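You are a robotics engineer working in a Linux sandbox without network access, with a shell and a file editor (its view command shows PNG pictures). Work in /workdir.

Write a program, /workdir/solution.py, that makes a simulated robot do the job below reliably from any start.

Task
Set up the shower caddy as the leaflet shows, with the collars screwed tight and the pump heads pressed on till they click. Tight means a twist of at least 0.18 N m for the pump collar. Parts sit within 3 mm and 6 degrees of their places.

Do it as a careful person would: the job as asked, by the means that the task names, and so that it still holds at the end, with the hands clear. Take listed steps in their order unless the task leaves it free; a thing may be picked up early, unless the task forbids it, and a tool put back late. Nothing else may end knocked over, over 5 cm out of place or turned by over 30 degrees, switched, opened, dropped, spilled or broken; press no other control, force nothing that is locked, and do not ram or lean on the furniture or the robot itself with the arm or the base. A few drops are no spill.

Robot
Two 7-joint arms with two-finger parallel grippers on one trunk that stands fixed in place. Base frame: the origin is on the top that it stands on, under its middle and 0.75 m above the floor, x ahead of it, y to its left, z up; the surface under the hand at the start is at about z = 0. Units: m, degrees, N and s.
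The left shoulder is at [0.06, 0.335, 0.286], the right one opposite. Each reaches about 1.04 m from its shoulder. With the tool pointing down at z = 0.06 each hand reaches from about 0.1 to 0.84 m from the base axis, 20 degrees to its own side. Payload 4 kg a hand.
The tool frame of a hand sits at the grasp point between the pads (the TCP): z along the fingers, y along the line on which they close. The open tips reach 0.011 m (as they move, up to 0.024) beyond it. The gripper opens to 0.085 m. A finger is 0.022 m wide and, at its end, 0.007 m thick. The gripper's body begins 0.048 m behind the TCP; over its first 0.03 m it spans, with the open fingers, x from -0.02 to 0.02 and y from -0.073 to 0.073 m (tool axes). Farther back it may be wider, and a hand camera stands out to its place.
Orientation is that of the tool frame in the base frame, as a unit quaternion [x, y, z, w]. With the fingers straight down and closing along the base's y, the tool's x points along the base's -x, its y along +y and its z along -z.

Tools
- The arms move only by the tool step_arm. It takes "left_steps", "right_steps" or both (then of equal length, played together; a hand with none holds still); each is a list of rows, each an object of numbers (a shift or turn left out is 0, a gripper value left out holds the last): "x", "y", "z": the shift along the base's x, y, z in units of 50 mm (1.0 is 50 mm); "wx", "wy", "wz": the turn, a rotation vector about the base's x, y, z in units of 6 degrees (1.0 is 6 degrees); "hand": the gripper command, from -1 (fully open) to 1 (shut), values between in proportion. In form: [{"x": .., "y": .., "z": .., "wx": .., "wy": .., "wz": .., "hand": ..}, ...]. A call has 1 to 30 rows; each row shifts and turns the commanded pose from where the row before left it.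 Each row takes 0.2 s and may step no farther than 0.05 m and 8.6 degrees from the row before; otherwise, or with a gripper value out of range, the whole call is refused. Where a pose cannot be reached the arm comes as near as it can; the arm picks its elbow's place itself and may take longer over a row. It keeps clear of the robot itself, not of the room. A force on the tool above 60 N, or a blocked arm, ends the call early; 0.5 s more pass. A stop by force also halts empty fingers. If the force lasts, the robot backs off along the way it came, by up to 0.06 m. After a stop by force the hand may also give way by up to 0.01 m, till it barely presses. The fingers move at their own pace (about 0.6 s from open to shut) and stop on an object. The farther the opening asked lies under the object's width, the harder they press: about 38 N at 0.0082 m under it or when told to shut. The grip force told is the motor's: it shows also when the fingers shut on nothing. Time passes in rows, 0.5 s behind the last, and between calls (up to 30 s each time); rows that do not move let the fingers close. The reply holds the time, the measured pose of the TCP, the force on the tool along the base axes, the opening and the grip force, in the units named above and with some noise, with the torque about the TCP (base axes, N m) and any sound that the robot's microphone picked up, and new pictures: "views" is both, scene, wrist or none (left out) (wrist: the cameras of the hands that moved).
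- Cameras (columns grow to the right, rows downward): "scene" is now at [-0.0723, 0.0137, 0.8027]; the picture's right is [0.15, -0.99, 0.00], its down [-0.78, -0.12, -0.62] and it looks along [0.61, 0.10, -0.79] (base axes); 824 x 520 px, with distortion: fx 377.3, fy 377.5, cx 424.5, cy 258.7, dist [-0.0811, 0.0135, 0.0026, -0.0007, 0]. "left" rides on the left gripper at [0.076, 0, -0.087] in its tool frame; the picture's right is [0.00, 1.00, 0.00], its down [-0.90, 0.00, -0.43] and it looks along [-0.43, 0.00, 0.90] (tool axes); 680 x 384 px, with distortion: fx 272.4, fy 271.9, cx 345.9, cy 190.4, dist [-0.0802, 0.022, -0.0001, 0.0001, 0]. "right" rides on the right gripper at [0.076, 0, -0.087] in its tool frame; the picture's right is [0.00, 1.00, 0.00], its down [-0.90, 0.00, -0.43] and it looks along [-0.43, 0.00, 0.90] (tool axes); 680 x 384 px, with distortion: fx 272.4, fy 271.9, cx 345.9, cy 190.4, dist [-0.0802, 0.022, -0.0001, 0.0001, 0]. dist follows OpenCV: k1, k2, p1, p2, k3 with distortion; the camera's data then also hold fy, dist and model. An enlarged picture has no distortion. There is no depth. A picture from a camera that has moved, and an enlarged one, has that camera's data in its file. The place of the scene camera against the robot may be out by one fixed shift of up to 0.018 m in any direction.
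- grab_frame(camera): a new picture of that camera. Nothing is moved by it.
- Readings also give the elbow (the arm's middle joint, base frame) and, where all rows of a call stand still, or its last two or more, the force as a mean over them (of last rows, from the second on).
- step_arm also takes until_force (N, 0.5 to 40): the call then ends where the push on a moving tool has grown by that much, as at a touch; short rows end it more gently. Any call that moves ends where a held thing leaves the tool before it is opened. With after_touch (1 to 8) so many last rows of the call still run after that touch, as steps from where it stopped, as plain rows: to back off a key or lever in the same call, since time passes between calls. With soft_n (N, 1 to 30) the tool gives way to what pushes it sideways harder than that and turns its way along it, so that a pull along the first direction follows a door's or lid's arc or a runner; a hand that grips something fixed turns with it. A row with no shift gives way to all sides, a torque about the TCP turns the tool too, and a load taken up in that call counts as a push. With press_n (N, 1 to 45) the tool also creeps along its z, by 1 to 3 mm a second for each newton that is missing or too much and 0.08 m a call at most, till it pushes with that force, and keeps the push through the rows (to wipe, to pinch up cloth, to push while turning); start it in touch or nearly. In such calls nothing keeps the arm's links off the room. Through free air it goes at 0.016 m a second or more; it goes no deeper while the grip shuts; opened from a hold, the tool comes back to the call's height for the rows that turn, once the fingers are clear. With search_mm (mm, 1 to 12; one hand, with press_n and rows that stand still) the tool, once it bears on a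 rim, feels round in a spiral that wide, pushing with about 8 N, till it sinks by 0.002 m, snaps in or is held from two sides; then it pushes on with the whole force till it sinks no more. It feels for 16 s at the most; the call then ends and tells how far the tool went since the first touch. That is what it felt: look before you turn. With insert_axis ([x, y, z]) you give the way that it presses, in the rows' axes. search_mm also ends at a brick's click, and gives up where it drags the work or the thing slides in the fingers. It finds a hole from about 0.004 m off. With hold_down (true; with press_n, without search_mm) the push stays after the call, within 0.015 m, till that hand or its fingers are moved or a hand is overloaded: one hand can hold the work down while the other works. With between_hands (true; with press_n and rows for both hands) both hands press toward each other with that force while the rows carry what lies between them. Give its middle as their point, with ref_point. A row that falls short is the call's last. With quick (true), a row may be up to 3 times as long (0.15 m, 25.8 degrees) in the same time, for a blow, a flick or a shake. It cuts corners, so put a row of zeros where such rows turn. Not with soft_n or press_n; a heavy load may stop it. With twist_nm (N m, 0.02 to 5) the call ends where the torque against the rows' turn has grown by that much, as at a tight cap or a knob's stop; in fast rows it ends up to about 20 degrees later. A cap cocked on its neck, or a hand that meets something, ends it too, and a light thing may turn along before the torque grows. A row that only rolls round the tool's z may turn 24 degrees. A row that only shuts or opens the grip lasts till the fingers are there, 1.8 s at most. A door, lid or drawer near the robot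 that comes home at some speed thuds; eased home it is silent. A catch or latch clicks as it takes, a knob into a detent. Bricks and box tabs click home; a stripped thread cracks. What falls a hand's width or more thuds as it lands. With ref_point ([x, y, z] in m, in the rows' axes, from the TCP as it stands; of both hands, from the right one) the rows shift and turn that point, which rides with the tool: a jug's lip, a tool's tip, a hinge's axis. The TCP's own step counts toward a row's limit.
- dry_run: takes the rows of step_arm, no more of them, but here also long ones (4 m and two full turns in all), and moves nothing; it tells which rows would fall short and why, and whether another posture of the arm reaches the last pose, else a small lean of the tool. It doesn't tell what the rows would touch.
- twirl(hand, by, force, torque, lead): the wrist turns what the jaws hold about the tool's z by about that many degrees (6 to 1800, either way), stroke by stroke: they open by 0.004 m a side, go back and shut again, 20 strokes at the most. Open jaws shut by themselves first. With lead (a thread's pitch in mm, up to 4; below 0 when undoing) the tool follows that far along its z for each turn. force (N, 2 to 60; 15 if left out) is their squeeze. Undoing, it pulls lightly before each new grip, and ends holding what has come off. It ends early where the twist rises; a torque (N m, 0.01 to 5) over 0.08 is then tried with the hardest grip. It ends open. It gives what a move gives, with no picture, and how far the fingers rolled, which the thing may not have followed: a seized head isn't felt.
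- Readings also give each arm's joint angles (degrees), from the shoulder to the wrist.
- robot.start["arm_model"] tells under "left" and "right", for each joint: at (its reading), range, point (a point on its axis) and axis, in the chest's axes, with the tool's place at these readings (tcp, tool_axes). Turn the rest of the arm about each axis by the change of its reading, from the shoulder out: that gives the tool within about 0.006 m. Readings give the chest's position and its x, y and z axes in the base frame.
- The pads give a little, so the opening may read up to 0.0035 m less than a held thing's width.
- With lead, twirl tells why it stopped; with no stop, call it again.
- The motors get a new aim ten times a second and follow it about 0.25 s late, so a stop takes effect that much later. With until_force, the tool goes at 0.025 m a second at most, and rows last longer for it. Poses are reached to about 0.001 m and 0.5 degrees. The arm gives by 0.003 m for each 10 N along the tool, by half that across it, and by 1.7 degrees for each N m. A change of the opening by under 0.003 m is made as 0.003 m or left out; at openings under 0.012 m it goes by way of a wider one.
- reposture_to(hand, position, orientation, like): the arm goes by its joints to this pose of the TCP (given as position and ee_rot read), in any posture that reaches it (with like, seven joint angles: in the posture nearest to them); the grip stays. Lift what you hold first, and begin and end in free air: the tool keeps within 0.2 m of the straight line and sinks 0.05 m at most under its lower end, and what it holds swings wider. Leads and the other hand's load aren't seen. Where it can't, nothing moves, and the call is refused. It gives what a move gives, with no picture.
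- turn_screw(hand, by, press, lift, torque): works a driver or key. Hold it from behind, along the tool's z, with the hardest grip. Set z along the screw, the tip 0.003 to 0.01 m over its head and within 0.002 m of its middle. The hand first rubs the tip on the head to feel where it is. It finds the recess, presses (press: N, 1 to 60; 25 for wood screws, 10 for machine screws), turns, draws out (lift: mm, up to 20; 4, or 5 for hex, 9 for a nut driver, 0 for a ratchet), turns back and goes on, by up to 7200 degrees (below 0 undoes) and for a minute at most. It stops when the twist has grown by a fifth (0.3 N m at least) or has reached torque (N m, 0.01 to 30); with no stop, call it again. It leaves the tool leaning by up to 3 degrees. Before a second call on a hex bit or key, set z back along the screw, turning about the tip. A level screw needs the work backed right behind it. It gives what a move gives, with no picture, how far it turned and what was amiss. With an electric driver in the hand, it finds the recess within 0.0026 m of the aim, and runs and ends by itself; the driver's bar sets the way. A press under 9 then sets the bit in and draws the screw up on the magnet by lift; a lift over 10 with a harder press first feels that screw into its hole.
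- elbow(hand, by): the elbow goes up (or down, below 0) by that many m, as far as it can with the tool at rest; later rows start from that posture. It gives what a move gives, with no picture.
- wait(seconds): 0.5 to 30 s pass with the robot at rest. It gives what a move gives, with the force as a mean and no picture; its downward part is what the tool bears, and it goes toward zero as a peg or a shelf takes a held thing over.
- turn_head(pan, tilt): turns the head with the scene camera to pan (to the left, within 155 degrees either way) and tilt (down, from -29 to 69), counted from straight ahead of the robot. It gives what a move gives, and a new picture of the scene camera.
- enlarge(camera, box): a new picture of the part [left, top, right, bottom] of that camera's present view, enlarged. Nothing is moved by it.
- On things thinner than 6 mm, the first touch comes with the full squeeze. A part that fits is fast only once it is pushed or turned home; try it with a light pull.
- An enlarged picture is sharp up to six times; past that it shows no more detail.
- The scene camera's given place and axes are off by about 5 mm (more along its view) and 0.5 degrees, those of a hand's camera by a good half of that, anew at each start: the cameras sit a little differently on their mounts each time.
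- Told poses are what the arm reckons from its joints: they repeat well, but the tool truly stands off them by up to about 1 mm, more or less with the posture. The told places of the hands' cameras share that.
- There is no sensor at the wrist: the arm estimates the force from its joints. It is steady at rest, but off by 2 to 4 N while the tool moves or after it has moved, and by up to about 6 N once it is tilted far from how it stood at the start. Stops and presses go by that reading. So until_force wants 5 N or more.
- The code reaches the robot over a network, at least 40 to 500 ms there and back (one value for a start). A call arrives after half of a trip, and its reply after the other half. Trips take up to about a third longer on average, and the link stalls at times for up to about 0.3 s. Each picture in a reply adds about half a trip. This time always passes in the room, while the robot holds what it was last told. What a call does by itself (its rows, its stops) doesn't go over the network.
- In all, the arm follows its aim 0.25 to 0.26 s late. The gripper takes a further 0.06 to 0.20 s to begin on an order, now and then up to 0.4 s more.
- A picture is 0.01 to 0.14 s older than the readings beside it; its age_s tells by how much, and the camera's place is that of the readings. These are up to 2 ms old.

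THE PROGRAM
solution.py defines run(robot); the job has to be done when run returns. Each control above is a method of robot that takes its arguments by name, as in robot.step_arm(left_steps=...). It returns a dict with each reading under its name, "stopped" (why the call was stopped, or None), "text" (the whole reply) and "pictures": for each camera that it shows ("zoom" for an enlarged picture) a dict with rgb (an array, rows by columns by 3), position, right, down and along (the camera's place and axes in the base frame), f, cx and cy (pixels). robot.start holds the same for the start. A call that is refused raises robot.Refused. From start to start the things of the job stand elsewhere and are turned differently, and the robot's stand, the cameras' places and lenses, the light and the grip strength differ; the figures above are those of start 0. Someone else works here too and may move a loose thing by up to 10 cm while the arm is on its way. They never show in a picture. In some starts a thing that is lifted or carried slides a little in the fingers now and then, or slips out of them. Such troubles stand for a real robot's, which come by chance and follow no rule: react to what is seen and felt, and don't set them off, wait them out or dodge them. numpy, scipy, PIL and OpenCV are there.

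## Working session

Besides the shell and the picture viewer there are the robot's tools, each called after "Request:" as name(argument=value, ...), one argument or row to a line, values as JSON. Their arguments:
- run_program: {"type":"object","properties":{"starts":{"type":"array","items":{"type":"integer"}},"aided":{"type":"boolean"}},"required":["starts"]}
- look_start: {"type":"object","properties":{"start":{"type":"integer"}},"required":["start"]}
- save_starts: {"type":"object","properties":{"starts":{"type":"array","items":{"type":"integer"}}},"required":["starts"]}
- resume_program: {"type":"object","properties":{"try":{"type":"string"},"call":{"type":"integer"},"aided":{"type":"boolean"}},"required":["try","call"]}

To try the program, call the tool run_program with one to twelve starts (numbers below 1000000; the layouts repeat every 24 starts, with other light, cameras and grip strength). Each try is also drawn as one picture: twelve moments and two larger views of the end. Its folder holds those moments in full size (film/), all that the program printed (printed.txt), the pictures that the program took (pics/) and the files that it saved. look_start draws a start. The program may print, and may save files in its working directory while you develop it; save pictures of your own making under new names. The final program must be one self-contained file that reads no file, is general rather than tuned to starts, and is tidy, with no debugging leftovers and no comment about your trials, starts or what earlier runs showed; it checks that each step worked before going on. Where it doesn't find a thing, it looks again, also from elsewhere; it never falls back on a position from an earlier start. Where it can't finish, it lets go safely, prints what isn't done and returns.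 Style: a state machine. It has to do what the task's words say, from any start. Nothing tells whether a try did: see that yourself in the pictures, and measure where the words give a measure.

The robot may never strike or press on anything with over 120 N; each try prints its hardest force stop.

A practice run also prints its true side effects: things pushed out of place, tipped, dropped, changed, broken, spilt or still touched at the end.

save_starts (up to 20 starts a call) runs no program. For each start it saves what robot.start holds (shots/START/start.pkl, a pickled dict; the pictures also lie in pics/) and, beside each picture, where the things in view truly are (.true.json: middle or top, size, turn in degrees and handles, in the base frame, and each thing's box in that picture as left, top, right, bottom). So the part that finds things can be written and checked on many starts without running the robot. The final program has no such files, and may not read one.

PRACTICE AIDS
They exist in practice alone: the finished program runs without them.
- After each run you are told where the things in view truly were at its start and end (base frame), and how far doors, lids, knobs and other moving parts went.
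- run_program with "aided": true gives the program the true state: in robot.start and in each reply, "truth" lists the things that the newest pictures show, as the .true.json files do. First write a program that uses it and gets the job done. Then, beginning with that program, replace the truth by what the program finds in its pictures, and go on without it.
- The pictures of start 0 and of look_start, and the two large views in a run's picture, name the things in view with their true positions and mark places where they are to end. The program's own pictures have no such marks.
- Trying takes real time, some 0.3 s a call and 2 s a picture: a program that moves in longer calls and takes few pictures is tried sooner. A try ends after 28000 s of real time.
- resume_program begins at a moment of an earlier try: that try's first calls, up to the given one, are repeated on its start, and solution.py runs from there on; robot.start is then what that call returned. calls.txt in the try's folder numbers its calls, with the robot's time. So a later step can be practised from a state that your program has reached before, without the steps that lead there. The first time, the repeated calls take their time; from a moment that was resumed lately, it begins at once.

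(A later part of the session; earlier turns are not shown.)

```bash
cd /workdir && cat src/c_vision.py
```

```text
# ------------------------------------------------------------------- vision

# Colours relative to the table's, as (brightness, red over green, blue over green) in logarithms:
# the share of the picture, the mean, and the lower triangle of the spread.
COLOURS = {
    "table": (4, -0.01, 0.00, 0.00, 0.160, -0.002, 0.015, 0.005, -0.001, 0.017),
    "wood": (3, 0.04, 0.17, -0.14, 0.177, -0.008, 0.023, 0.013, -0.010, 0.024),
    "floor": (1, -1.15, 0.42, -0.12, 0.250, 0, 0.080, 0, 0, 0.060),
    "other": (1, -0.60, 0.10, -0.05, 0.600, 0, 0.400, 0, 0, 0.400),
    "grey": (1, -0.33, 0.05, 0.09, 0.141, 0.004, 0.015, 0.004, 0.001, 0.018),
    "white": (1, 0.11, 0.09, 0.01, 0.182, -0.020, 0.026, 0.029, -0.021, 0.027),
    "black": (1, -0.78, 0.13, -0.03, 0.254, 0.000, 0.043, -0.010, -0.074, 0.040),
    "chrome": (0.5, -0.41, 0.11, 0.02, 0.332, -0.025, 0.030, 0.028, -0.038, 0.032),
    "bristle": (0.5, -0.46, 0.24, -0.28, 0.299, -0.013, 0.070, 0.021, -0.101, 0.036),
    "timber": (1, -0.25, 0.30, -0.38, 0.310, -0.034, 0.025, 0.062, -0.042, 0.049),
    "green": (1, 0.03, -0.05, -0.23, 0.200, -0.007, 0.032, 0.020, 0.008, 0.029),
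    "teal": (1, -0.50, -0.53, -0.02, 0.274, 0.062, 0.268, 0.010, -0.029, 0.032),
    "purple": (1, -0.41, 0.38, 0.57, 0.233, -0.021, 0.085, -0.023, 0.140, 0.098),
    "orange": (1, -0.51, 0.57, -0.58, 0.271, -0.048, 0.089, 0.075, -0.146, 0.098),
}


@dataclass
class Camera:
    """What is learnt about a camera: the error of its told pose and the colour in which it shows the table."""
    mount: np.ndarray = field(default_factory=lambda: np.eye(4))
    table: np.ndarray = None

    def balance(self, views):
        """Take the commonest pale green in the working area for the table."""
        area = np.array(list(itertools.product(spaced(0.25, 0.7, 0.01), spaced(-0.55, 0.55, 0.01), [0.0])))
        samples = []
        for view in views:
            pixels, _ = view.project(area)
            x, y = pixels[view.contains(pixels) & ~view.robot.hide(view.eye, area)].astype(int).T
            samples.append(np.log(view.rgb[y, x] + 10.0))
        samples = np.vstack(samples)
        tints, tint = samples[:, [0, 2]] - samples[:, 1:2], np.array([-0.04, -0.1])
        prior = np.exp(-0.5 * norm((tints - tint) / (0.08, 0.15)) ** 2)
        prior *= samples[:, 1] > np.quantile(samples[:, 1], 0.3)
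        for width in (0.06, 0.04, 0.03, 0.03, 0.03):
            weight = prior * np.exp(-0.5 * (norm(tints - tint) / width) ** 2) + 1e-12
            tint = weight @ tints / weight.sum()
        self.table = weight @ samples / weight.sum()


class View:
    """One picture with its camera and with the robot's own solids as they stood."""

    def __init__(self, picture, camera, robot=Solids()):
        self.rgb = np.ascontiguousarray(picture["rgb"])
        left, _, right = np.linalg.svd(np.c_[picture["right"], picture["down"], picture["along"]])
        self.told = frame(picture["position"], left @ right)
        self.camera, self.robot = camera, robot
        self.focal = np.array([picture["f"], picture.get("fy", picture["f"])])
        self.middle = np.array([picture["cx"], picture["cy"]])
        self.lens = np.array(picture.get("dist", np.zeros(5)), float)
        self.size = np.array(self.rgb.shape[1::-1])
        self.cache = {}

    @property
    def pose(self):
        return self.told @ self.camera.mount

    @property
    def eye(self):
        return self.pose[:3, 3]

    def project(self, points):
        """Pixel places and depths."""
        pose = self.pose
        local = (points - pose[:3, 3]) @ pose[:3, :3]
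        depth = np.maximum(local[..., 2], 1e-3)
        flat = local[..., :2] / depth[..., None]
        if self.lens.any():
            k1, k2, p1, p2, _ = self.lens
            x, y = flat[..., 0], flat[..., 1]
            r2 = np.minimum(x * x + y * y, 4)
            flat = flat * (1 + r2 * (k1 + k2 * r2))[..., None] + np.stack(
                [2 * p1 * x * y + p2 * (r2 + 2 * x * x), p1 * (r2 + 2 * y * y) + 2 * p2 * x * y], -1)
        return flat * self.focal + self.middle, depth

    def rays(self, pixels):
        """Directions of unit depth through the pixels."""
        flat = ((pixels - self.middle) / self.focal).reshape(-1, 1, 2)
        flat = cv2.undistortPoints(flat, np.eye(3), self.lens)[:, 0]
        return spin(self.pose, np.c_[flat, np.ones(len(flat))])

    def contains(self, pixels, margin=2):
        return ((pixels > margin) & (pixels < self.size - 1 - margin)).all(-1)

    def cached(self, key, make):
        if key not in self.cache:
            self.cache[key] = make()
        return self.cache[key]

    def slopes(self, blur):
        """Colour gradients along x and y, as step heights relative to the local brightness."""
        def make():
            smooth = cv2.GaussianBlur(self.rgb.astype(np.float32), (0, 0), blur)
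            level = cv2.GaussianBlur(smooth.mean(2), (0, 0), 2 + 2 * blur)[..., None] + 30
            gain = np.float32(2.5 * np.hypot(blur, 1) / 8) / level
            return [cv2.Sobel(smooth, -1, *order) * gain for order in ((1, 0), (0, 1))]
        return self.cached(("slopes", blur), make)

    def classify(self):
        """Each colour's chance at each pixel, in 255ths; a clipped channel counts as at least that bright."""
        smooth = cv2.GaussianBlur(self.rgb.astype(np.float32), (0, 0), 0.8)
        red, green, blue = cv2.split(np.log(smooth + 10) - self.camera.table.astype(np.float32))
        light, warm, cool = (red + green + blue) / 3, red - green, blue - green
        clipped = smooth[..., 0] > 248, smooth[..., 1] > 248
        chances = {}
        for name, (share, l, w, c, ll, wl, ww, cl, cw, cc) in COLOURS.items():
            first = (light - l) / ll
            second, third = warm - w - wl * first, cool - c - cl * first
            second = np.where(clipped[0] & (second < 0), 0.2 * second, second) / ww
            third = (np.where(clipped[1] & (third > 0), 0.3 * third, third) - cw * second) / cc
            chances[name] = share / (ll * ww * cc) / np.square(np.square(5 + first ** 2 + second ** 2 + third ** 2))
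        total = sum(chances.values())
        return {name: (255 * chance / total).astype(np.uint8) for name, chance in chances.items()}

    def chance(self, colours):
        chances = self.cached("chances", self.classify)
        return sum(chances[name] for name in colours) * np.float32(1 / 255)


def sample(image, pixels):
    """Bilinear values at a 2-D array of pixel places."""
    return cv2.remap(image, pixels.astype(np.float32), None, cv2.INTER_LINEAR, borderMode=cv2.BORDER_REPLICATE)


@dataclass
class Match:
    """Model edge points of one view with the picture's edges across them."""
    points: np.ndarray
    normals: np.ndarray
    offsets: np.ndarray  # candidate places along each normal
    strengths: np.ndarray
    grain: np.ndarray  # size of a pixel at each point
    rows: np.ndarray

    def nearest(self, moved, width):
        """Offset and support of the most plausible edge, once the points have moved so far."""
        width = np.hypot(width, 0.6 * self.grain)[:, None]
        support = self.strengths * np.exp(-0.5 * ((self.offsets - moved[:, None]) / width) ** 2)
        best = support.argmax(1)[:, None]
        return np.take_along_axis(self.offsets, best, 1)[:, 0], np.take_along_axis(support, best, 1)[:, 0]


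def match_edges(view, shape, pose, others, reach):
    """Search the picture across each visible model edge, up to reach to either side."""
    eye = view.eye
    point, along, out, facing, _ = shape.contour(pose, eye)
    pixel, depth = view.project(point)
    rows = np.flatnonzero(facing & view.contains(pixel, 4))
    if len(rows):
        own = shape.solids.moved(pose).grown(-0.3 * MM).entries(eye, point[rows]) < 1
        own[shape.edges[rows, 13].astype(int), np.arange(len(rows))] = False
        hiders = others + view.robot
        hiders = hiders.near(np.vstack([eye, point[rows]]), 0)
        rows = rows[~own.any(0) & ~hiders.hide(eye, point[rows])]
    if len(rows) < 4:
        return None
    point, out, pixel = point[rows], out[rows], pixel[rows]
    tangent = unit(view.project(point + 1e-4 * along[rows])[0] - pixel)
    normal = tangent[:, ::-1] * (1, -1)
    scale = ((view.project(point + 1e-4 * out)[0] - pixel) * normal).sum(1) / 1e-4
    normal, scale = normal * np.sign(scale)[:, None], np.abs(scale)
    span = max(reach * np.median(scale), 3.0)
    blur = 0.8 if span < 10 else 1.5 if span < 24 else 2.6
    steps = np.linspace(-span, span, 2 * int(np.ceil(span / (0.6 * blur))) + 1)
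    places = pixel[:, None] + steps[:, None] * normal[:, None]
    gx, gy = (sample(image, places) for image in view.slopes(blur))
    crossing = norm(gx * normal[:, :1, None] + gy * normal[:, 1:, None])
    response = crossing - norm(gx * tangent[:, :1, None] + gy * tangent[:, 1:, None])
    before, here, after = crossing[:, :-2], crossing[:, 1:-1], crossing[:, 2:]
    peak = (here >= before) & (here > after)
    fine = np.where(peak, (before - after) / np.minimum(2 * (before - 2 * here + after), -1e-9), 0)
    height = np.clip(response[:, 1:-1] - 0.02, 0, None) * peak
    strengths = height / (height + 0.06) * (0.5 + 0.5 * height / (height.max(1, keepdims=True) + 1e-6))
    offsets = (steps[1:-1] + fine * (steps[1] - steps[0])) / scale[:, None]
    return Match(point, out, offsets, strengths, 1 / scale, rows)


def levers(match, origin):
    """How a twist about origin moves the matched points along their normals."""
    return np.c_[match.normals, np.cross(match.points - origin, match.normals)]


def weights(match, support):
    return support / (np.hypot(0.5 * match.grain, 0.25 * MM) ** 2 * 4)


def refine(shape, pose, views, others, doubt, reaches=(6, 3, 1.5), axes=None):
    """Align the model's edges with all views. doubt: deviations (mm, degrees) in the given axes or the pose's."""
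    axes = np.kron(np.eye(2), pose[:3, :3] if axes is None else axes)
    prior = axes @ np.diag(np.r_[np.array(doubt[:3]) * MM, np.radians(doubt[3:])] ** -2) @ axes.T
    anchor, matches = pose, []
    for reach in np.array(reaches) * MM:
        matches = [m for m in (match_edges(v, shape, pose, others, reach) for v in views) if m]
        arms = [levers(m, pose[:3, 3]) for m in matches]
        twist, pull = np.zeros(6), prior @ difference(anchor, pose)
        for width in reach * np.array([0.6, 0.45, 0.3, 0.2, 0.2]):
            stiffness, force = prior.copy(), pull.copy()
            for match, arm in zip(matches, arms):
                offset, support = match.nearest(arm @ twist, width)
                weighted = arm.T * weights(match, support)
                stiffness += weighted @ arm
                force += weighted @ offset
            twist = np.linalg.solve(stiffness, force)
        pose = nudged(pose, twist)
    return pose


def edge_support(shape, pose, views, others, width=0.6):
    """Mean support of the visible model edges, and how many views' worth of them there are."""
    matches = [m for m in (match_edges(v, shape, pose, others, 3 * width * MM) for v in views) if m]
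    support = np.concatenate([[]] + [m.nearest(np.zeros(len(m.rows)), width * MM)[1] for m in matches])
    return support.sum() / (len(support) + 5), len(support) / (0.4 * len(shape.edges))


def calibrate(things, views, others, reaches=(8, 5, 3, 2, 1.5, 1.5)):
    """Fit the cameras' mounts together with (shape, pose) things that lie flat on the table."""
    mounts = list({id(v.camera): v.camera.mount for v in views}.values())
    poses = [pose for _, pose in things]
    count = 6 * (len(poses) + len(mounts))
    flat = np.r_[1, 1, 0.1 * MM, np.radians([0.03, 0.03, 90])]
    loose = np.r_[np.full(3, 4 * MM), np.radians(np.full(3, 0.5))]
    prior = np.r_[np.tile(flat, len(poses)), np.tile(loose, len(mounts))] ** -2
    for reach in np.array(reaches) * MM:
        state = np.concatenate([difference(pose, start) for pose, (_, start) in zip(poses, things)]
                               + [difference(mount, np.eye(4)) for mount in mounts])
        terms = []
        for (i, (shape, _)), view in itertools.product(enumerate(things), views):
            match = match_edges(view, shape, poses[i], others, reach)
            if match:
                arm = np.zeros((len(match.rows), count))
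                j = len(poses) + [id(m) for m in mounts].index(id(view.camera.mount))
                arm[:, 6 * i:6 * i + 6] = levers(match, poses[i][:3, 3])
                arm[:, 6 * j:6 * j + 6] = -levers(match, view.eye) @ np.kron(np.eye(2), view.told[:3, :3])
                terms.append((match, arm))
        step = np.zeros(count)
        for width in reach * np.array([0.6, 0.45, 0.3, 0.2, 0.2]):
            stiffness, force = np.diag(prior), -prior * state
            for match, arm in terms:
                offset, support = match.nearest(arm @ step, width)
                weighted = arm.T * weights(match, support) * 0.05
                stiffness += weighted @ arm
                force += weighted @ offset
            step = np.linalg.solve(stiffness, force)
        poses = [nudged(pose, twist) for pose, twist in zip(poses, step.reshape(-1, 6))]
        for mount, twist in zip(mounts, step.reshape(-1, 6)[len(poses):]):
            mount[:] = nudged(mount, twist)
    return poses
```

```bash
cd /workdir && cat src/d_search.py
```

```text
# ------------------------------------------------------------ finding things

BACKGROUND = frozenset(("table", "wood", "floor", "other"))
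RANDOM = np.random.default_rng(0)
UPRIGHT = np.eye(3)[None]
ON_ANY_FACE = np.array([np.eye(3), turn(X, 90), turn(X, -90), turn(Y, 90), turn(Y, -90), turn(X, 180)])


@dataclass(eq=False)
class Thing:
    name: str
    shape: Shape
    rests: np.ndarray = None  # the few ways in which a fixture can stand; a part may lie anyhow
    pose: np.ndarray = None
    sure: bool = False
    last: np.ndarray = None  # where it was when it was lost

    def lose(self):
        self.last, self.pose, self.sure = self.middle, None, False

    @property
    def solids(self):
        return self.shape.solids.moved(self.pose)

    @property
    def middle(self):
        return apply(self.pose, self.shape.middle)


def solids_of(things):
    return sum((thing.solids for thing in things if thing.pose is not None), Solids())


def thinned(rows, count):
    return rows[RANDOM.permutation(len(rows))[:count]].astype(np.float32)


class Surroundings:
    """The known things as they bear on the search for one more."""

    def __init__(self, shape, others):
        self.doubt = 0.1 if "wood" in shape.colours else 0.5  # how much another part's colour speaks against
        self.solids = solids_of(others)
        self.alike = solids_of(t for t in others if t.shape.colours & shape.colours).grown(2 * MM)
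        self.boards = solids_of(t for t in others if "wood" in t.shape.colours)

    def heights(self, points):
        """Height of the table or board under each point."""
        low = self.boards.only(self.boards.poses[:, 2, 3] < 0.01)
        over = low.distances(points * (1, 1, 0) + 0.005 * Z) < 0
        return (over * 2 * low.halves[:, 2:]).max(0, initial=0)

    def awkwardness(self, hulls):
        """How far each set of hull points floats in the air or sinks into table and boards."""
        points = hulls.reshape(-1, 3)
        gap, sunk = (np.minimum(solids.near(points, 0.01).distances(points).min(0, initial=1), points[:, 2])
                     .reshape(len(hulls), -1).min(1) for solids in (self.solids, self.boards))
        return np.clip(gap - 2 * MM, 0, 0.02) + np.maximum(-sunk - 1.5 * MM, 0)


class Patch:
    """A square cut of one view round a place, holding what speaks for a shape at two levels of blur."""
    SIZE = 128

    def __init__(self, view, shape, around, middle, radius):
        along, distance = unit(middle - view.eye), norm(middle - view.eye)
        right = unit(np.cross(view.pose[:3, 1], along))
        pose = frame(view.eye, np.c_[right, np.cross(along, right), along])
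        self.back, self.focal = inverse(pose), self.SIZE / 2 * distance / radius
        ticks = (np.arange(self.SIZE) + 0.5 - self.SIZE / 2) / self.focal
        rays = np.stack([*np.meshgrid(ticks, ticks), np.ones((self.SIZE,) * 2)], -1)
        points = apply(pose, rays * distance)
        pixels, depths = view.project(points)
        inside = view.contains(pixels) & (depths > 0.5 * distance)
        coarse = points[::2, ::2].reshape(-1, 3)

        def first_hit(solids):
            apart = norm(np.cross(solids.poses[:, :3, 3] - view.eye, along)) - norm(solids.halves)
            hits = solids.only(apart < 2 * radius).entries(view.eye, coarse).min(0, initial=9)
            return np.kron(hits.reshape(self.SIZE // 2, -1), np.ones((2, 2))) * distance

        def cut(image):
            width = 2 * int(view.focal[0] / self.focal / 2 + 0.3) + 1
            return sample(cv2.blur(image, (width, width)) if width > 1 else image, pixels).astype(np.float32)

        depth = np.where(inside, first_hit(around.solids + view.robot) + 4 * MM, 0)
        depth[[0, -1]] = depth[:, [0, -1]] = 0
        colour = cut(view.chance(shape.colours))
        ground = cut(view.chance(BACKGROUND - shape.colours))
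        region = colour - ground - around.doubt * (1 - colour - ground)
        explained = first_hit(around.alike) < 8 * distance
        region = np.minimum(region, np.where(explained, -0.1, 1))
        layers = np.dstack([np.log(cut(view.rgb) + 25), 0.4 * colour])
        layers = cv2.GaussianBlur(layers, (0, 0), 0.6)
        gx, gy = (cv2.Sobel(layers, -1, *order) / 8 for order in ((1, 0), (0, 1)))
        grain = np.dstack([(gx * gx - gy * gy).sum(2), (2 * gx * gy).sum(2)])
        grain *= (np.where(explained, 0.3, 1) / (norm(grain) + 0.06 ** 2)).astype(np.float32)[..., None]
        self.depth = depth.astype(np.float32).ravel()
        self.regions = [cv2.GaussianBlur(region, (0, 0), s).astype(np.float32).ravel() for s in (2.5, 0.8)]
        self.grains = [(cv2.GaussianBlur(grain, (0, 0), s) * gain).reshape(-1, 2).T.copy()
                       for s, gain in ((3, 1.5), (1, 1))]
        self.share = (depth > distance - radius)[32:96, 32:96].mean()

    def look_up(self, x, y, z):
        """Index of each point's pixel and whether the point shows there."""
        scale = np.float32(self.focal) / np.maximum(z, 0.01)
        column, row = (np.clip(c * scale + self.SIZE / 2, 0, self.SIZE - 1).astype(np.int32) for c in (x, y))
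        index = row * self.SIZE + column
        return index, z < self.depth[index]

    def tally(self, poses, skin, edges, level):
        """For each pose: colour evidence, area in view, edge evidence and edges in view."""
        local = (self.back @ poses).astype(np.float32)
        rows, origin = np.moveaxis(local[:, :3, :3], 1, 0), local[:, :3, 3].T[..., None]
        eye = inverse(local)[:, :3, 3].astype(np.float32)

        def lean(points, normals):
            return eye @ normals.T - (points * normals).sum(1)

        x, y, z = rows @ skin[:, :3].T + origin
        index, shows = self.look_up(x, y, z)
        area = np.maximum(lean(skin[:, :3], skin[:, 3:6]), 0) / np.sqrt(x * x + y * y + z * z) * skin[:, 6]
        area *= shows / np.maximum(area.sum(1, keepdims=True), skin[:, 6].sum() / 4)
        colour = (area * self.regions[level][index]).sum(1)
        barrel = ~edges[:, 6:9].any(1)
        points = edges[:, :3] + 0.75 * edges[:, 12:13] * (edges[:, 6:9] + edges[:, 9:12])
        x, y, z = rows @ points.T + origin
        tx, ty = rows[:2] @ edges[:, 3:6].T
        length = np.sqrt(tx * tx + ty * ty) + 1e-6
        tx, ty, swell = tx / length, ty / length, edges[:, 12] * barrel
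        index, shows = self.look_up(x - swell * ty, y + swell * tx, z - 2 * swell)
        seen = shows * length * (barrel | (lean(points, edges[:, 6:9]) > 0) | (lean(points, edges[:, 9:12]) > 0))
        even, odd = self.grains[level]
        edge = (seen * (even[index] * (ty * ty - tx * tx) - odd[index] * 2 * tx * ty)).sum(1)
        whole = 0.55 * len(edges)
        return np.array([colour, area.sum(1), edge / whole, seen.sum(1) / whole])


@dataclass
class Finding:
    pose: np.ndarray
    score: float
    colour: float  # from -1 to 1: how well the colour fits where the thing shows
    edge: float  # from 0 to 1: how well its edges show
    seen: float  # in how many whole views it shows
    support: float = 0.0  # from 0 to 1: how well the edges fit at full resolution

    @property
    def merit(self):
        return self.score * self.support


def best_views(views, around, middle, radius, count=4):
    """The few views that show a place largest and least hidden, from different sides."""
    probes = middle + 0.5 * radius * np.vstack([np.eye(3), -np.eye(3)[:2]])
    worth = np.zeros(len(views))
    for i, view in enumerate(views):
        shown = view.contains(view.project(probes)[0])
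        if shown.any():
            shown &= ~(around.solids + view.robot).hide(view.eye, probes)
            worth[i] = shown.mean() ** 2 * min(view.focal[0] * radius / norm(view.eye - middle), 50)
    sights, chosen = np.array([view.eye for view in views]) - middle, []
    while len(chosen) < count and worth.max() > 0:
        chosen.append(worth.argmax())
        worth *= np.minimum(0.1 + angle_between(sights, sights[chosen[-1]]) / 30, 1)
        worth[chosen] = 0
    return [views[i] for i in chosen]


class Search:
    """Hill climbing over many guesses of one thing's pose near a place."""
    ROUNDS = ((50, 10, 0.16, 0), (24, 16, 0.1, 0), (14, 24, 0.07, 0), (10, 32, 0.04, 1), (6, 40, 0.025, 1),
              (3, 50, 0.012, 1))  # guesses kept, tries for each, step size, level of sharpness

    def __init__(self, thing, views, around, middle, spread):
        self.thing, self.shape, self.around = thing, thing.shape, around
        self.middle, self.spread = middle, spread
        self.views = best_views(views, around, middle, self.shape.radius)
        patches = (Patch(view, self.shape, around, middle, 1.15 * self.shape.radius + 1.5 * spread)
                   for view in self.views)
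        self.patches = [patch for patch in patches if patch.share > 0.1]
        self.skin, self.edges = thinned(self.shape.skin, 150), thinned(self.shape.edges, 260)
        self.hull = self.shape.hull[ConvexHull(self.shape.hull).vertices]

    def tally(self, poses, level):
        return sum((patch.tally(poses, self.skin, self.edges, level) for patch in self.patches),
                   np.zeros((4, len(poses))))

    def scores(self, poses, level):
        colour, _, edge, _ = self.tally(poses, level)
        score = (self.shape.trust * colour + 1.5 * edge) / max(len(self.patches), 1) ** 0.5
        if self.thing.rests is None:
            score += 0.12 * poses[:, 2, 2] - self.around.awkwardness(apply(poses, self.hull)) / 0.02
        return score

    def guesses(self, count):
        if self.thing.rests is None:
            rests = ON_ANY_FACE[np.maximum(RANDOM.integers(-4, 6, count), 0)]
            tilts = RANDOM.normal(size=(count, 3)) * RANDOM.choice([0, 0, 0.2, 0.2, 0.5], (count, 1))
            rests = rotation_of(tilts) @ rests
        else:
            rests = self.thing.rests[RANDOM.integers(len(self.thing.rests), size=count)]
        poses = frame(rotation=turn(Z, RANDOM.uniform(0, 360, count)) @ rests)
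        middles = self.middle + RANDOM.normal(size=(count, 3)) * self.spread / 2
        poses[:, :3, 3] = middles - spin(poses, self.shape.middle)
        floor = 0
        if self.thing.rests is None:
            floor = self.around.heights(middles) * RANDOM.choice([0, 1, 1], count)
            aloft = self.middle[2] - self.shape.radius > 0.012 or len(self.around.solids.near(self.middle[None], 0.02))
            lowest = apply(poses, self.hull)[..., 2].min(1)
            floor = np.where(aloft & (RANDOM.random(count) < 0.3), np.maximum(lowest, 0), floor)
            poses[:, 2, 3] += floor - lowest
        else:
            poses[:, 2, 3] -= apply(poses, self.hull)[..., 2].min(1) - self.hull[:, 2].min()
        return poses

    def varied(self, poses, tries, size):
        steps = RANDOM.normal(size=(len(poses), tries, 6)) * size * RANDOM.uniform(0.3, 1.3, (len(poses), tries, 1))
        steps[:, 0] = 0
        steps[..., :3] *= 0.7 * self.shape.radius
        if self.thing.rests is None:
            steps[:, ::2, 2:5] = 0
        else:
            steps[..., 2:5] = 0
        centre = frame(self.shape.middle)
        return nudged((poses @ centre)[:, None], steps) @ inverse(centre)

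    def best(self, known=()):
        poses = np.concatenate([self.guesses(1500), np.reshape(known, (-1, 4, 4))])
        scores = self.scores(poses, 0)
        scores[1500:] = np.inf
        body = frame(self.shape.solids.poses[0, :3, 3])
        flips = body @ frame(rotation=turn(np.eye(3), np.full(3, 180))) @ inverse(body)
        for keep, tries, size, level in self.ROUNDS:
            poses = poses[np.argsort(-scores)[:keep]]
            if keep == 10:
                poses = np.concatenate([poses, poses[0] @ flips[0 if self.thing.rests is None else 2:]])
            tried = self.varied(poses, tries, size)
            scores = self.scores(tried.reshape(-1, 4, 4), level).reshape(-1, tries)
            poses, scores = tried[np.arange(len(tried)), scores.argmax(1)], scores.max(1)
        return self.judge(poses[scores.argmax()])

    def judge(self, pose):
        colour, area, edge, edges = self.tally(pose[None], 1)[:, 0]
        return Finding(pose, self.scores(pose[None], 1)[0], colour / (area + 0.05), edge / (edges + 0.05), area)

    def laid_flat(self, pose):
        """The pose set down on its nearest face, if it is close to that."""
        up = np.round(pose[2, :3])
        if angle_between(up, pose[2, :3]) > 9:
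            return None
        body = frame(self.shape.middle)
        flat = nudged(pose @ body, np.r_[0, 0, 0, np.cross(pose[:3, :3] @ up, Z)]) @ inverse(body)
        hull = apply(flat, self.hull)
        drop = hull[:, 2].min() - self.around.heights(hull.mean(0)[None])[0]
        flat = shifted(flat, -drop * Z)
        return flat if abs(drop) < 5 * MM and self.around.awkwardness(apply(flat, self.hull)[None]) == 0 else None

    def fitted(self, pose, level):
        """Fit the edges at full resolution and judge the outcome; level keeps height and tilt."""
        size, solids = max(self.shape.radius / 0.06, 1), self.around.solids
        doubt = (4 * size, 4 * size, 0.002, 0.001, 0.001, 6) if level else (4 * size, 4 * size, 3 * size, 6, 6, 8)
        reaches = size * np.array([4, 2.5, 1.5, 1.2])
        finding = self.judge(refine(self.shape, pose, self.views, solids, doubt, reaches, axes=np.eye(3)))
        finding.support, _ = edge_support(self.shape, finding.pose, self.views, solids, 0.6 * size)
        return finding

    def polished(self, pose):
        finding = self.fitted(pose, self.thing.rests is not None and pose[2, 2] > 0.99)
        flat = self.laid_flat(finding.pose) if self.thing.rests is None else None
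        flat = flat is not None and self.fitted(flat, True)
        return flat if flat and flat.support > 0.8 * finding.support else finding


class Table:
    """The outline of the table top, from a picture that shows it whole."""

    def __init__(self, view):
        mask = cv2.morphologyEx((view.chance(["table"]) > 0.6).astype(np.uint8), cv2.MORPH_OPEN, np.ones((7, 7)))
        patches = cv2.findContours(mask, cv2.RETR_EXTERNAL, cv2.CHAIN_APPROX_SIMPLE)[0]
        largest = max(map(cv2.contourArea, patches))
        rays = view.rays(np.vstack([p[:, 0] for p in patches if cv2.contourArea(p) > 0.03 * largest]).astype(float))
        rays = rays[rays[:, 2] < -0.2]
        self.sides = ConvexHull((view.eye - rays * view.eye[2] / rays[:, 2:])[:, :2]).equations

    def inset(self, points):
        """How far each point lies inside the outline."""
        return -(points[..., :2] @ self.sides[:, :2].T + self.sides[:, 2]).max(-1)


def likely_places(thing, views, around, table, count):
    """Places where the views agree on the thing's colour and no known thing explains it."""
    shape = thing.shape
    size = np.sqrt(shape.skin[:, 6].sum() / 4) * MM
    step = np.clip(size / 4, 0.006, 0.02)
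    heights = [shape.middle[2]] if thing.rests is not None else np.arange(0.012, 0.03 + shape.radius, 0.018)
    grid = np.stack(np.meshgrid(np.arange(0.05, 1.1, step), np.arange(-0.85, 0.75, step), heights), -1).reshape(-1, 3)
    grid = grid[table.inset(grid) > (-0.04 if thing.rests is None else 0.03)]
    evidence, inside = np.zeros((2, len(views), len(grid)), np.float32)
    for i, view in enumerate(views):
        pixels, depths = view.project(grid)
        inside[i] = shown = view.contains(pixels)
        if shown.any():
            width = int(np.clip(0.6 * size * view.focal[0] / np.median(depths[shown]), 2, 150))
            x, y = pixels[shown].astype(int).T
            evidence[i, shown] = cv2.blur(view.chance(shape.colours), (width, width))[y, x]
    keep = ((evidence - 0.25) * inside).max(0) > 0
    keep &= evidence.sum(0) > 0.12 * inside.sum(0)
    grid, evidence, inside = grid[keep], evidence[:, keep], inside[:, keep] > 0
    votes = np.zeros(len(grid))
    for view, seen, shown in zip(views, evidence, inside):
        for some in np.array_split(np.flatnonzero(shown), shown.sum() // 1000 + 1):
            some = some[np.isinf(around.alike.entries(view.eye, grid[some]).min(0, initial=np.inf))]
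            some = some[~(around.solids + view.robot).hide(view.eye, grid[some])]
            votes[some] += seen[some] - 0.2
    places = []
    while len(places) < count and votes.max(initial=0) > 0.1:
        places.append(grid[votes.argmax()])
        votes[norm(grid - places[-1]) < np.clip(0.8 * shape.radius, 0.025, 0.09)] = 0
    return places


def find(thing, views, others, table, count=4):
    """The best finding of the thing anywhere in the views, or None."""
    around = Surroundings(thing.shape, others)
    spread = max(0.25 * thing.shape.radius, 0.008)
    searches = (Search(thing, views, around, place, spread)
                for place in likely_places(thing, views, around, table, count))
    rough = sorted(((search.best(), search) for search in searches), key=lambda pair: -pair[0].score)
    findings = [search.polished(finding.pose) for finding, search in rough[:3]
                if finding.score >= rough[0][0].score * 0.6]
    return max(findings, key=lambda finding: finding.merit, default=None)
```

```bash
cd /workdir && cat src/e_robot.py
```

```text
# ---------------------------------------------------------- driving the robot

DOWN = np.diag([1.0, -1.0, -1.0])  # fingers down, hand camera on the side away from the robot
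POST = Solids(frame((0, 0, 0.4)), (0.065, 0.065, 0.4), [True])


class Setback(Exception):
    """A step did not work; the state machine looks again and tries anew."""


def rod(start, end, radius):
    along = unit(end - start)
    across = unit(np.cross(along, (0.3, 0.5, 0.1)))
    pose = frame((start + end) / 2, np.c_[across, np.cross(along, across), along])
    return Solids(pose, (radius, radius, norm(end - start) / 2 + 0.7 * radius), [True])


def hand_command(opening):
    return float(np.clip(1 - 2 * opening / OPEN, -1, 1))


class Arm:
    """One arm with its gripper and hand camera, and its latest readings."""

    def __init__(self, name, robot):
        self.name, self.robot = name, robot
        self.load = None  # the thing in the fingers
        self.hold = None  # its pose in the tool frame
        self.heard = ""  # the sounds during its calls
        self.read(robot.start)
        self.kinematics = Kinematics(name, robot.start, self.tool)
        self.home = frame((0.40, 0.46 * self.kinematics.side, 0.41), DOWN)
        self.camera = Camera()
        self.lens = View(robot.start["pictures"][name], self.camera)
        self.told_mount = inverse(self.tool) @ self.lens.told

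    def read(self, reply):
        value = {key[len(self.name) + 1:]: np.array(v) for key, v in reply.items() if key.startswith(self.name + "_")}
        self.tool = frame(value["position"], Rotation.from_quat(value["ee_rot"]).as_matrix())
        self.width = float(np.clip(value["width"], 0, OPEN))
        self.force, self.moment = value["ft_force"], value["moment"]
        self.joints, self.elbow = value["joint angles"], value["elbow"]

    @property
    def opening(self):
        return round(self.width, 3)

    @property
    def mount(self):
        return self.told_mount @ self.camera.mount

    def solids_at(self, tool, elbow=None):
        elbow = self.kinematics.elbows(tool) if elbow is None else elbow
        return (hand_shape(self.opening).solids.moved(tool) + rod(self.kinematics.shoulder, elbow, 0.06)
                + rod(elbow, self.kinematics.wrist(tool), 0.055))

    @property
    def solids(self):
        return self.solids_at(self.tool, self.elbow)

    def call(self, control, **arguments):
        reply = getattr(self.robot, control)(**arguments)
        self.read(reply)
        self.heard += " ".join(line for line in reply["text"].splitlines() if line.startswith("heard"))
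        if self.load:
            self.load.pose = self.tool @ self.hold
        return reply

    def step(self, rows, **options):
        """Play rows, in as many calls as it takes, till one is stopped."""
        for first in range(0, len(rows), 30):
            reply = self.call("step_arm", **{self.name + "_steps": rows[first:first + 30]}, **options)
            if reply["stopped"]:
                break
        return reply

    def follow(self, poses, opening=None, settle=1):
        """Move through free air; anything that stops the move is a setback."""
        rows = as_rows(self.tool, poses) + [{} for _ in range(settle)]
        if opening is not None:
            rows[0]["hand"] = hand_command(opening)
        reply = self.step(rows)
        if reply["stopped"]:
            raise Setback(f"the {self.name} arm was stopped: {reply['stopped']}")

    def straight(self, goal, stride=0.03, **options):
        self.follow(paced(self.tool, goal, stride=stride), **options)

    def error(self, goal):
        """How far the tool is off a pose, counting a degree as two millimetres."""
        twist = difference(goal, self.tool)
        return norm(twist[:3]) + 2 * MM * np.degrees(norm(twist[3:]))

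    def feel(self, goal, axis, force=6):
        """Line up with a pose along an axis and go there slowly. True if something was met on the way."""
        length = max((goal - self.tool)[:3, 3] @ axis, MM)
        left = np.r_[np.arange(0, min(length, 0.03), 0.003), np.arange(0.03, length, 0.005)][::-1]
        poses = shifted(goal, -left[:, None] * axis)
        reply = self.step(as_rows(self.tool, [*paced(self.tool, poses[0], stride=0.01), *poses[1:]]), until_force=force)
        return bool(reply["stopped"])

    def push_down(self, force, seconds, **options):
        self.step([{} for _ in range(round(seconds / 0.2))], press_n=force, insert_axis=[0, 0, -1], **options)

    def grip(self, opening):
        self.step([{"hand": hand_command(opening)}, {}])

    def raise_elbow(self):
        sunk = self.kinematics.elbows(self.tool)[2] - self.elbow[2]
        if sunk > 0.02:
            self.call("elbow", hand=self.name, by=float(sunk))

    def reposture(self, goal):
        """Go by the joints, into the posture that the plans count on."""
        self.call("reposture_to", hand=self.name, position=goal[:3, 3].tolist(),
                  orientation=Rotation.from_matrix(goal[:3, :3]).as_quat().tolist(),
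                  like=self.kinematics.solve(goal)[0].tolist())

    def box_round(self, points):
        """The part of the hand camera's picture that shows the points, or None."""
        self.lens.told = self.tool @ self.told_mount
        pixels, _ = self.lens.project(points)
        low, high = np.maximum(pixels.min(0), 0), np.minimum(pixels.max(0), self.lens.size)
        if (high - low).min() < 4:
            return None
        half = np.maximum((high - low) / 2 + 3, self.lens.size / 11)
        middle = np.clip((low + high) / 2, np.minimum(half, self.lens.size / 2),
                         np.maximum(self.lens.size - half, self.lens.size / 2))
        return np.r_[np.maximum(middle - half, 0), np.minimum(middle + half, self.lens.size)].astype(int).tolist()


class Rig:
    """Both arms and the head."""

    def __init__(self, robot):
        self.robot = robot
        self.arms = [Arm(name, robot) for name in ("left", "right")]
        self.scene = Camera()

    def other(self, arm):
        return self.arms[arm is self.arms[0]]

    @property
    def solids(self):
        trunk = Solids(frame((0, 0, 0.15)), (0.065, 0.065, 0.15), [True])
        return (self.arms[0].solids + self.arms[1].solids + trunk).grown(MM)

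    def overview(self):
        return View(self.robot.turn_head(pan=0, tilt=56)["pictures"]["scene"], self.scene, self.solids)

    def shoot(self, arm, points=None):
        """A picture from a hand camera, enlarged round the points if there are any."""
        box = None if points is None else arm.box_round(points)
        if box is None:
            picture = self.robot.grab_frame(camera=arm.name)["pictures"][arm.name]
        else:
            picture = self.robot.enlarge(camera=arm.name, box=box)["pictures"]["zoom"]
        return View(picture, arm.camera, self.solids)


def dome(middle, radius):
    """Points on the upper half of a sphere."""
    directions = np.array(list(itertools.product((-1, 0, 1), (-1, 0, 1), (0, 1))), float)
    return middle + radius * unit(directions)
```

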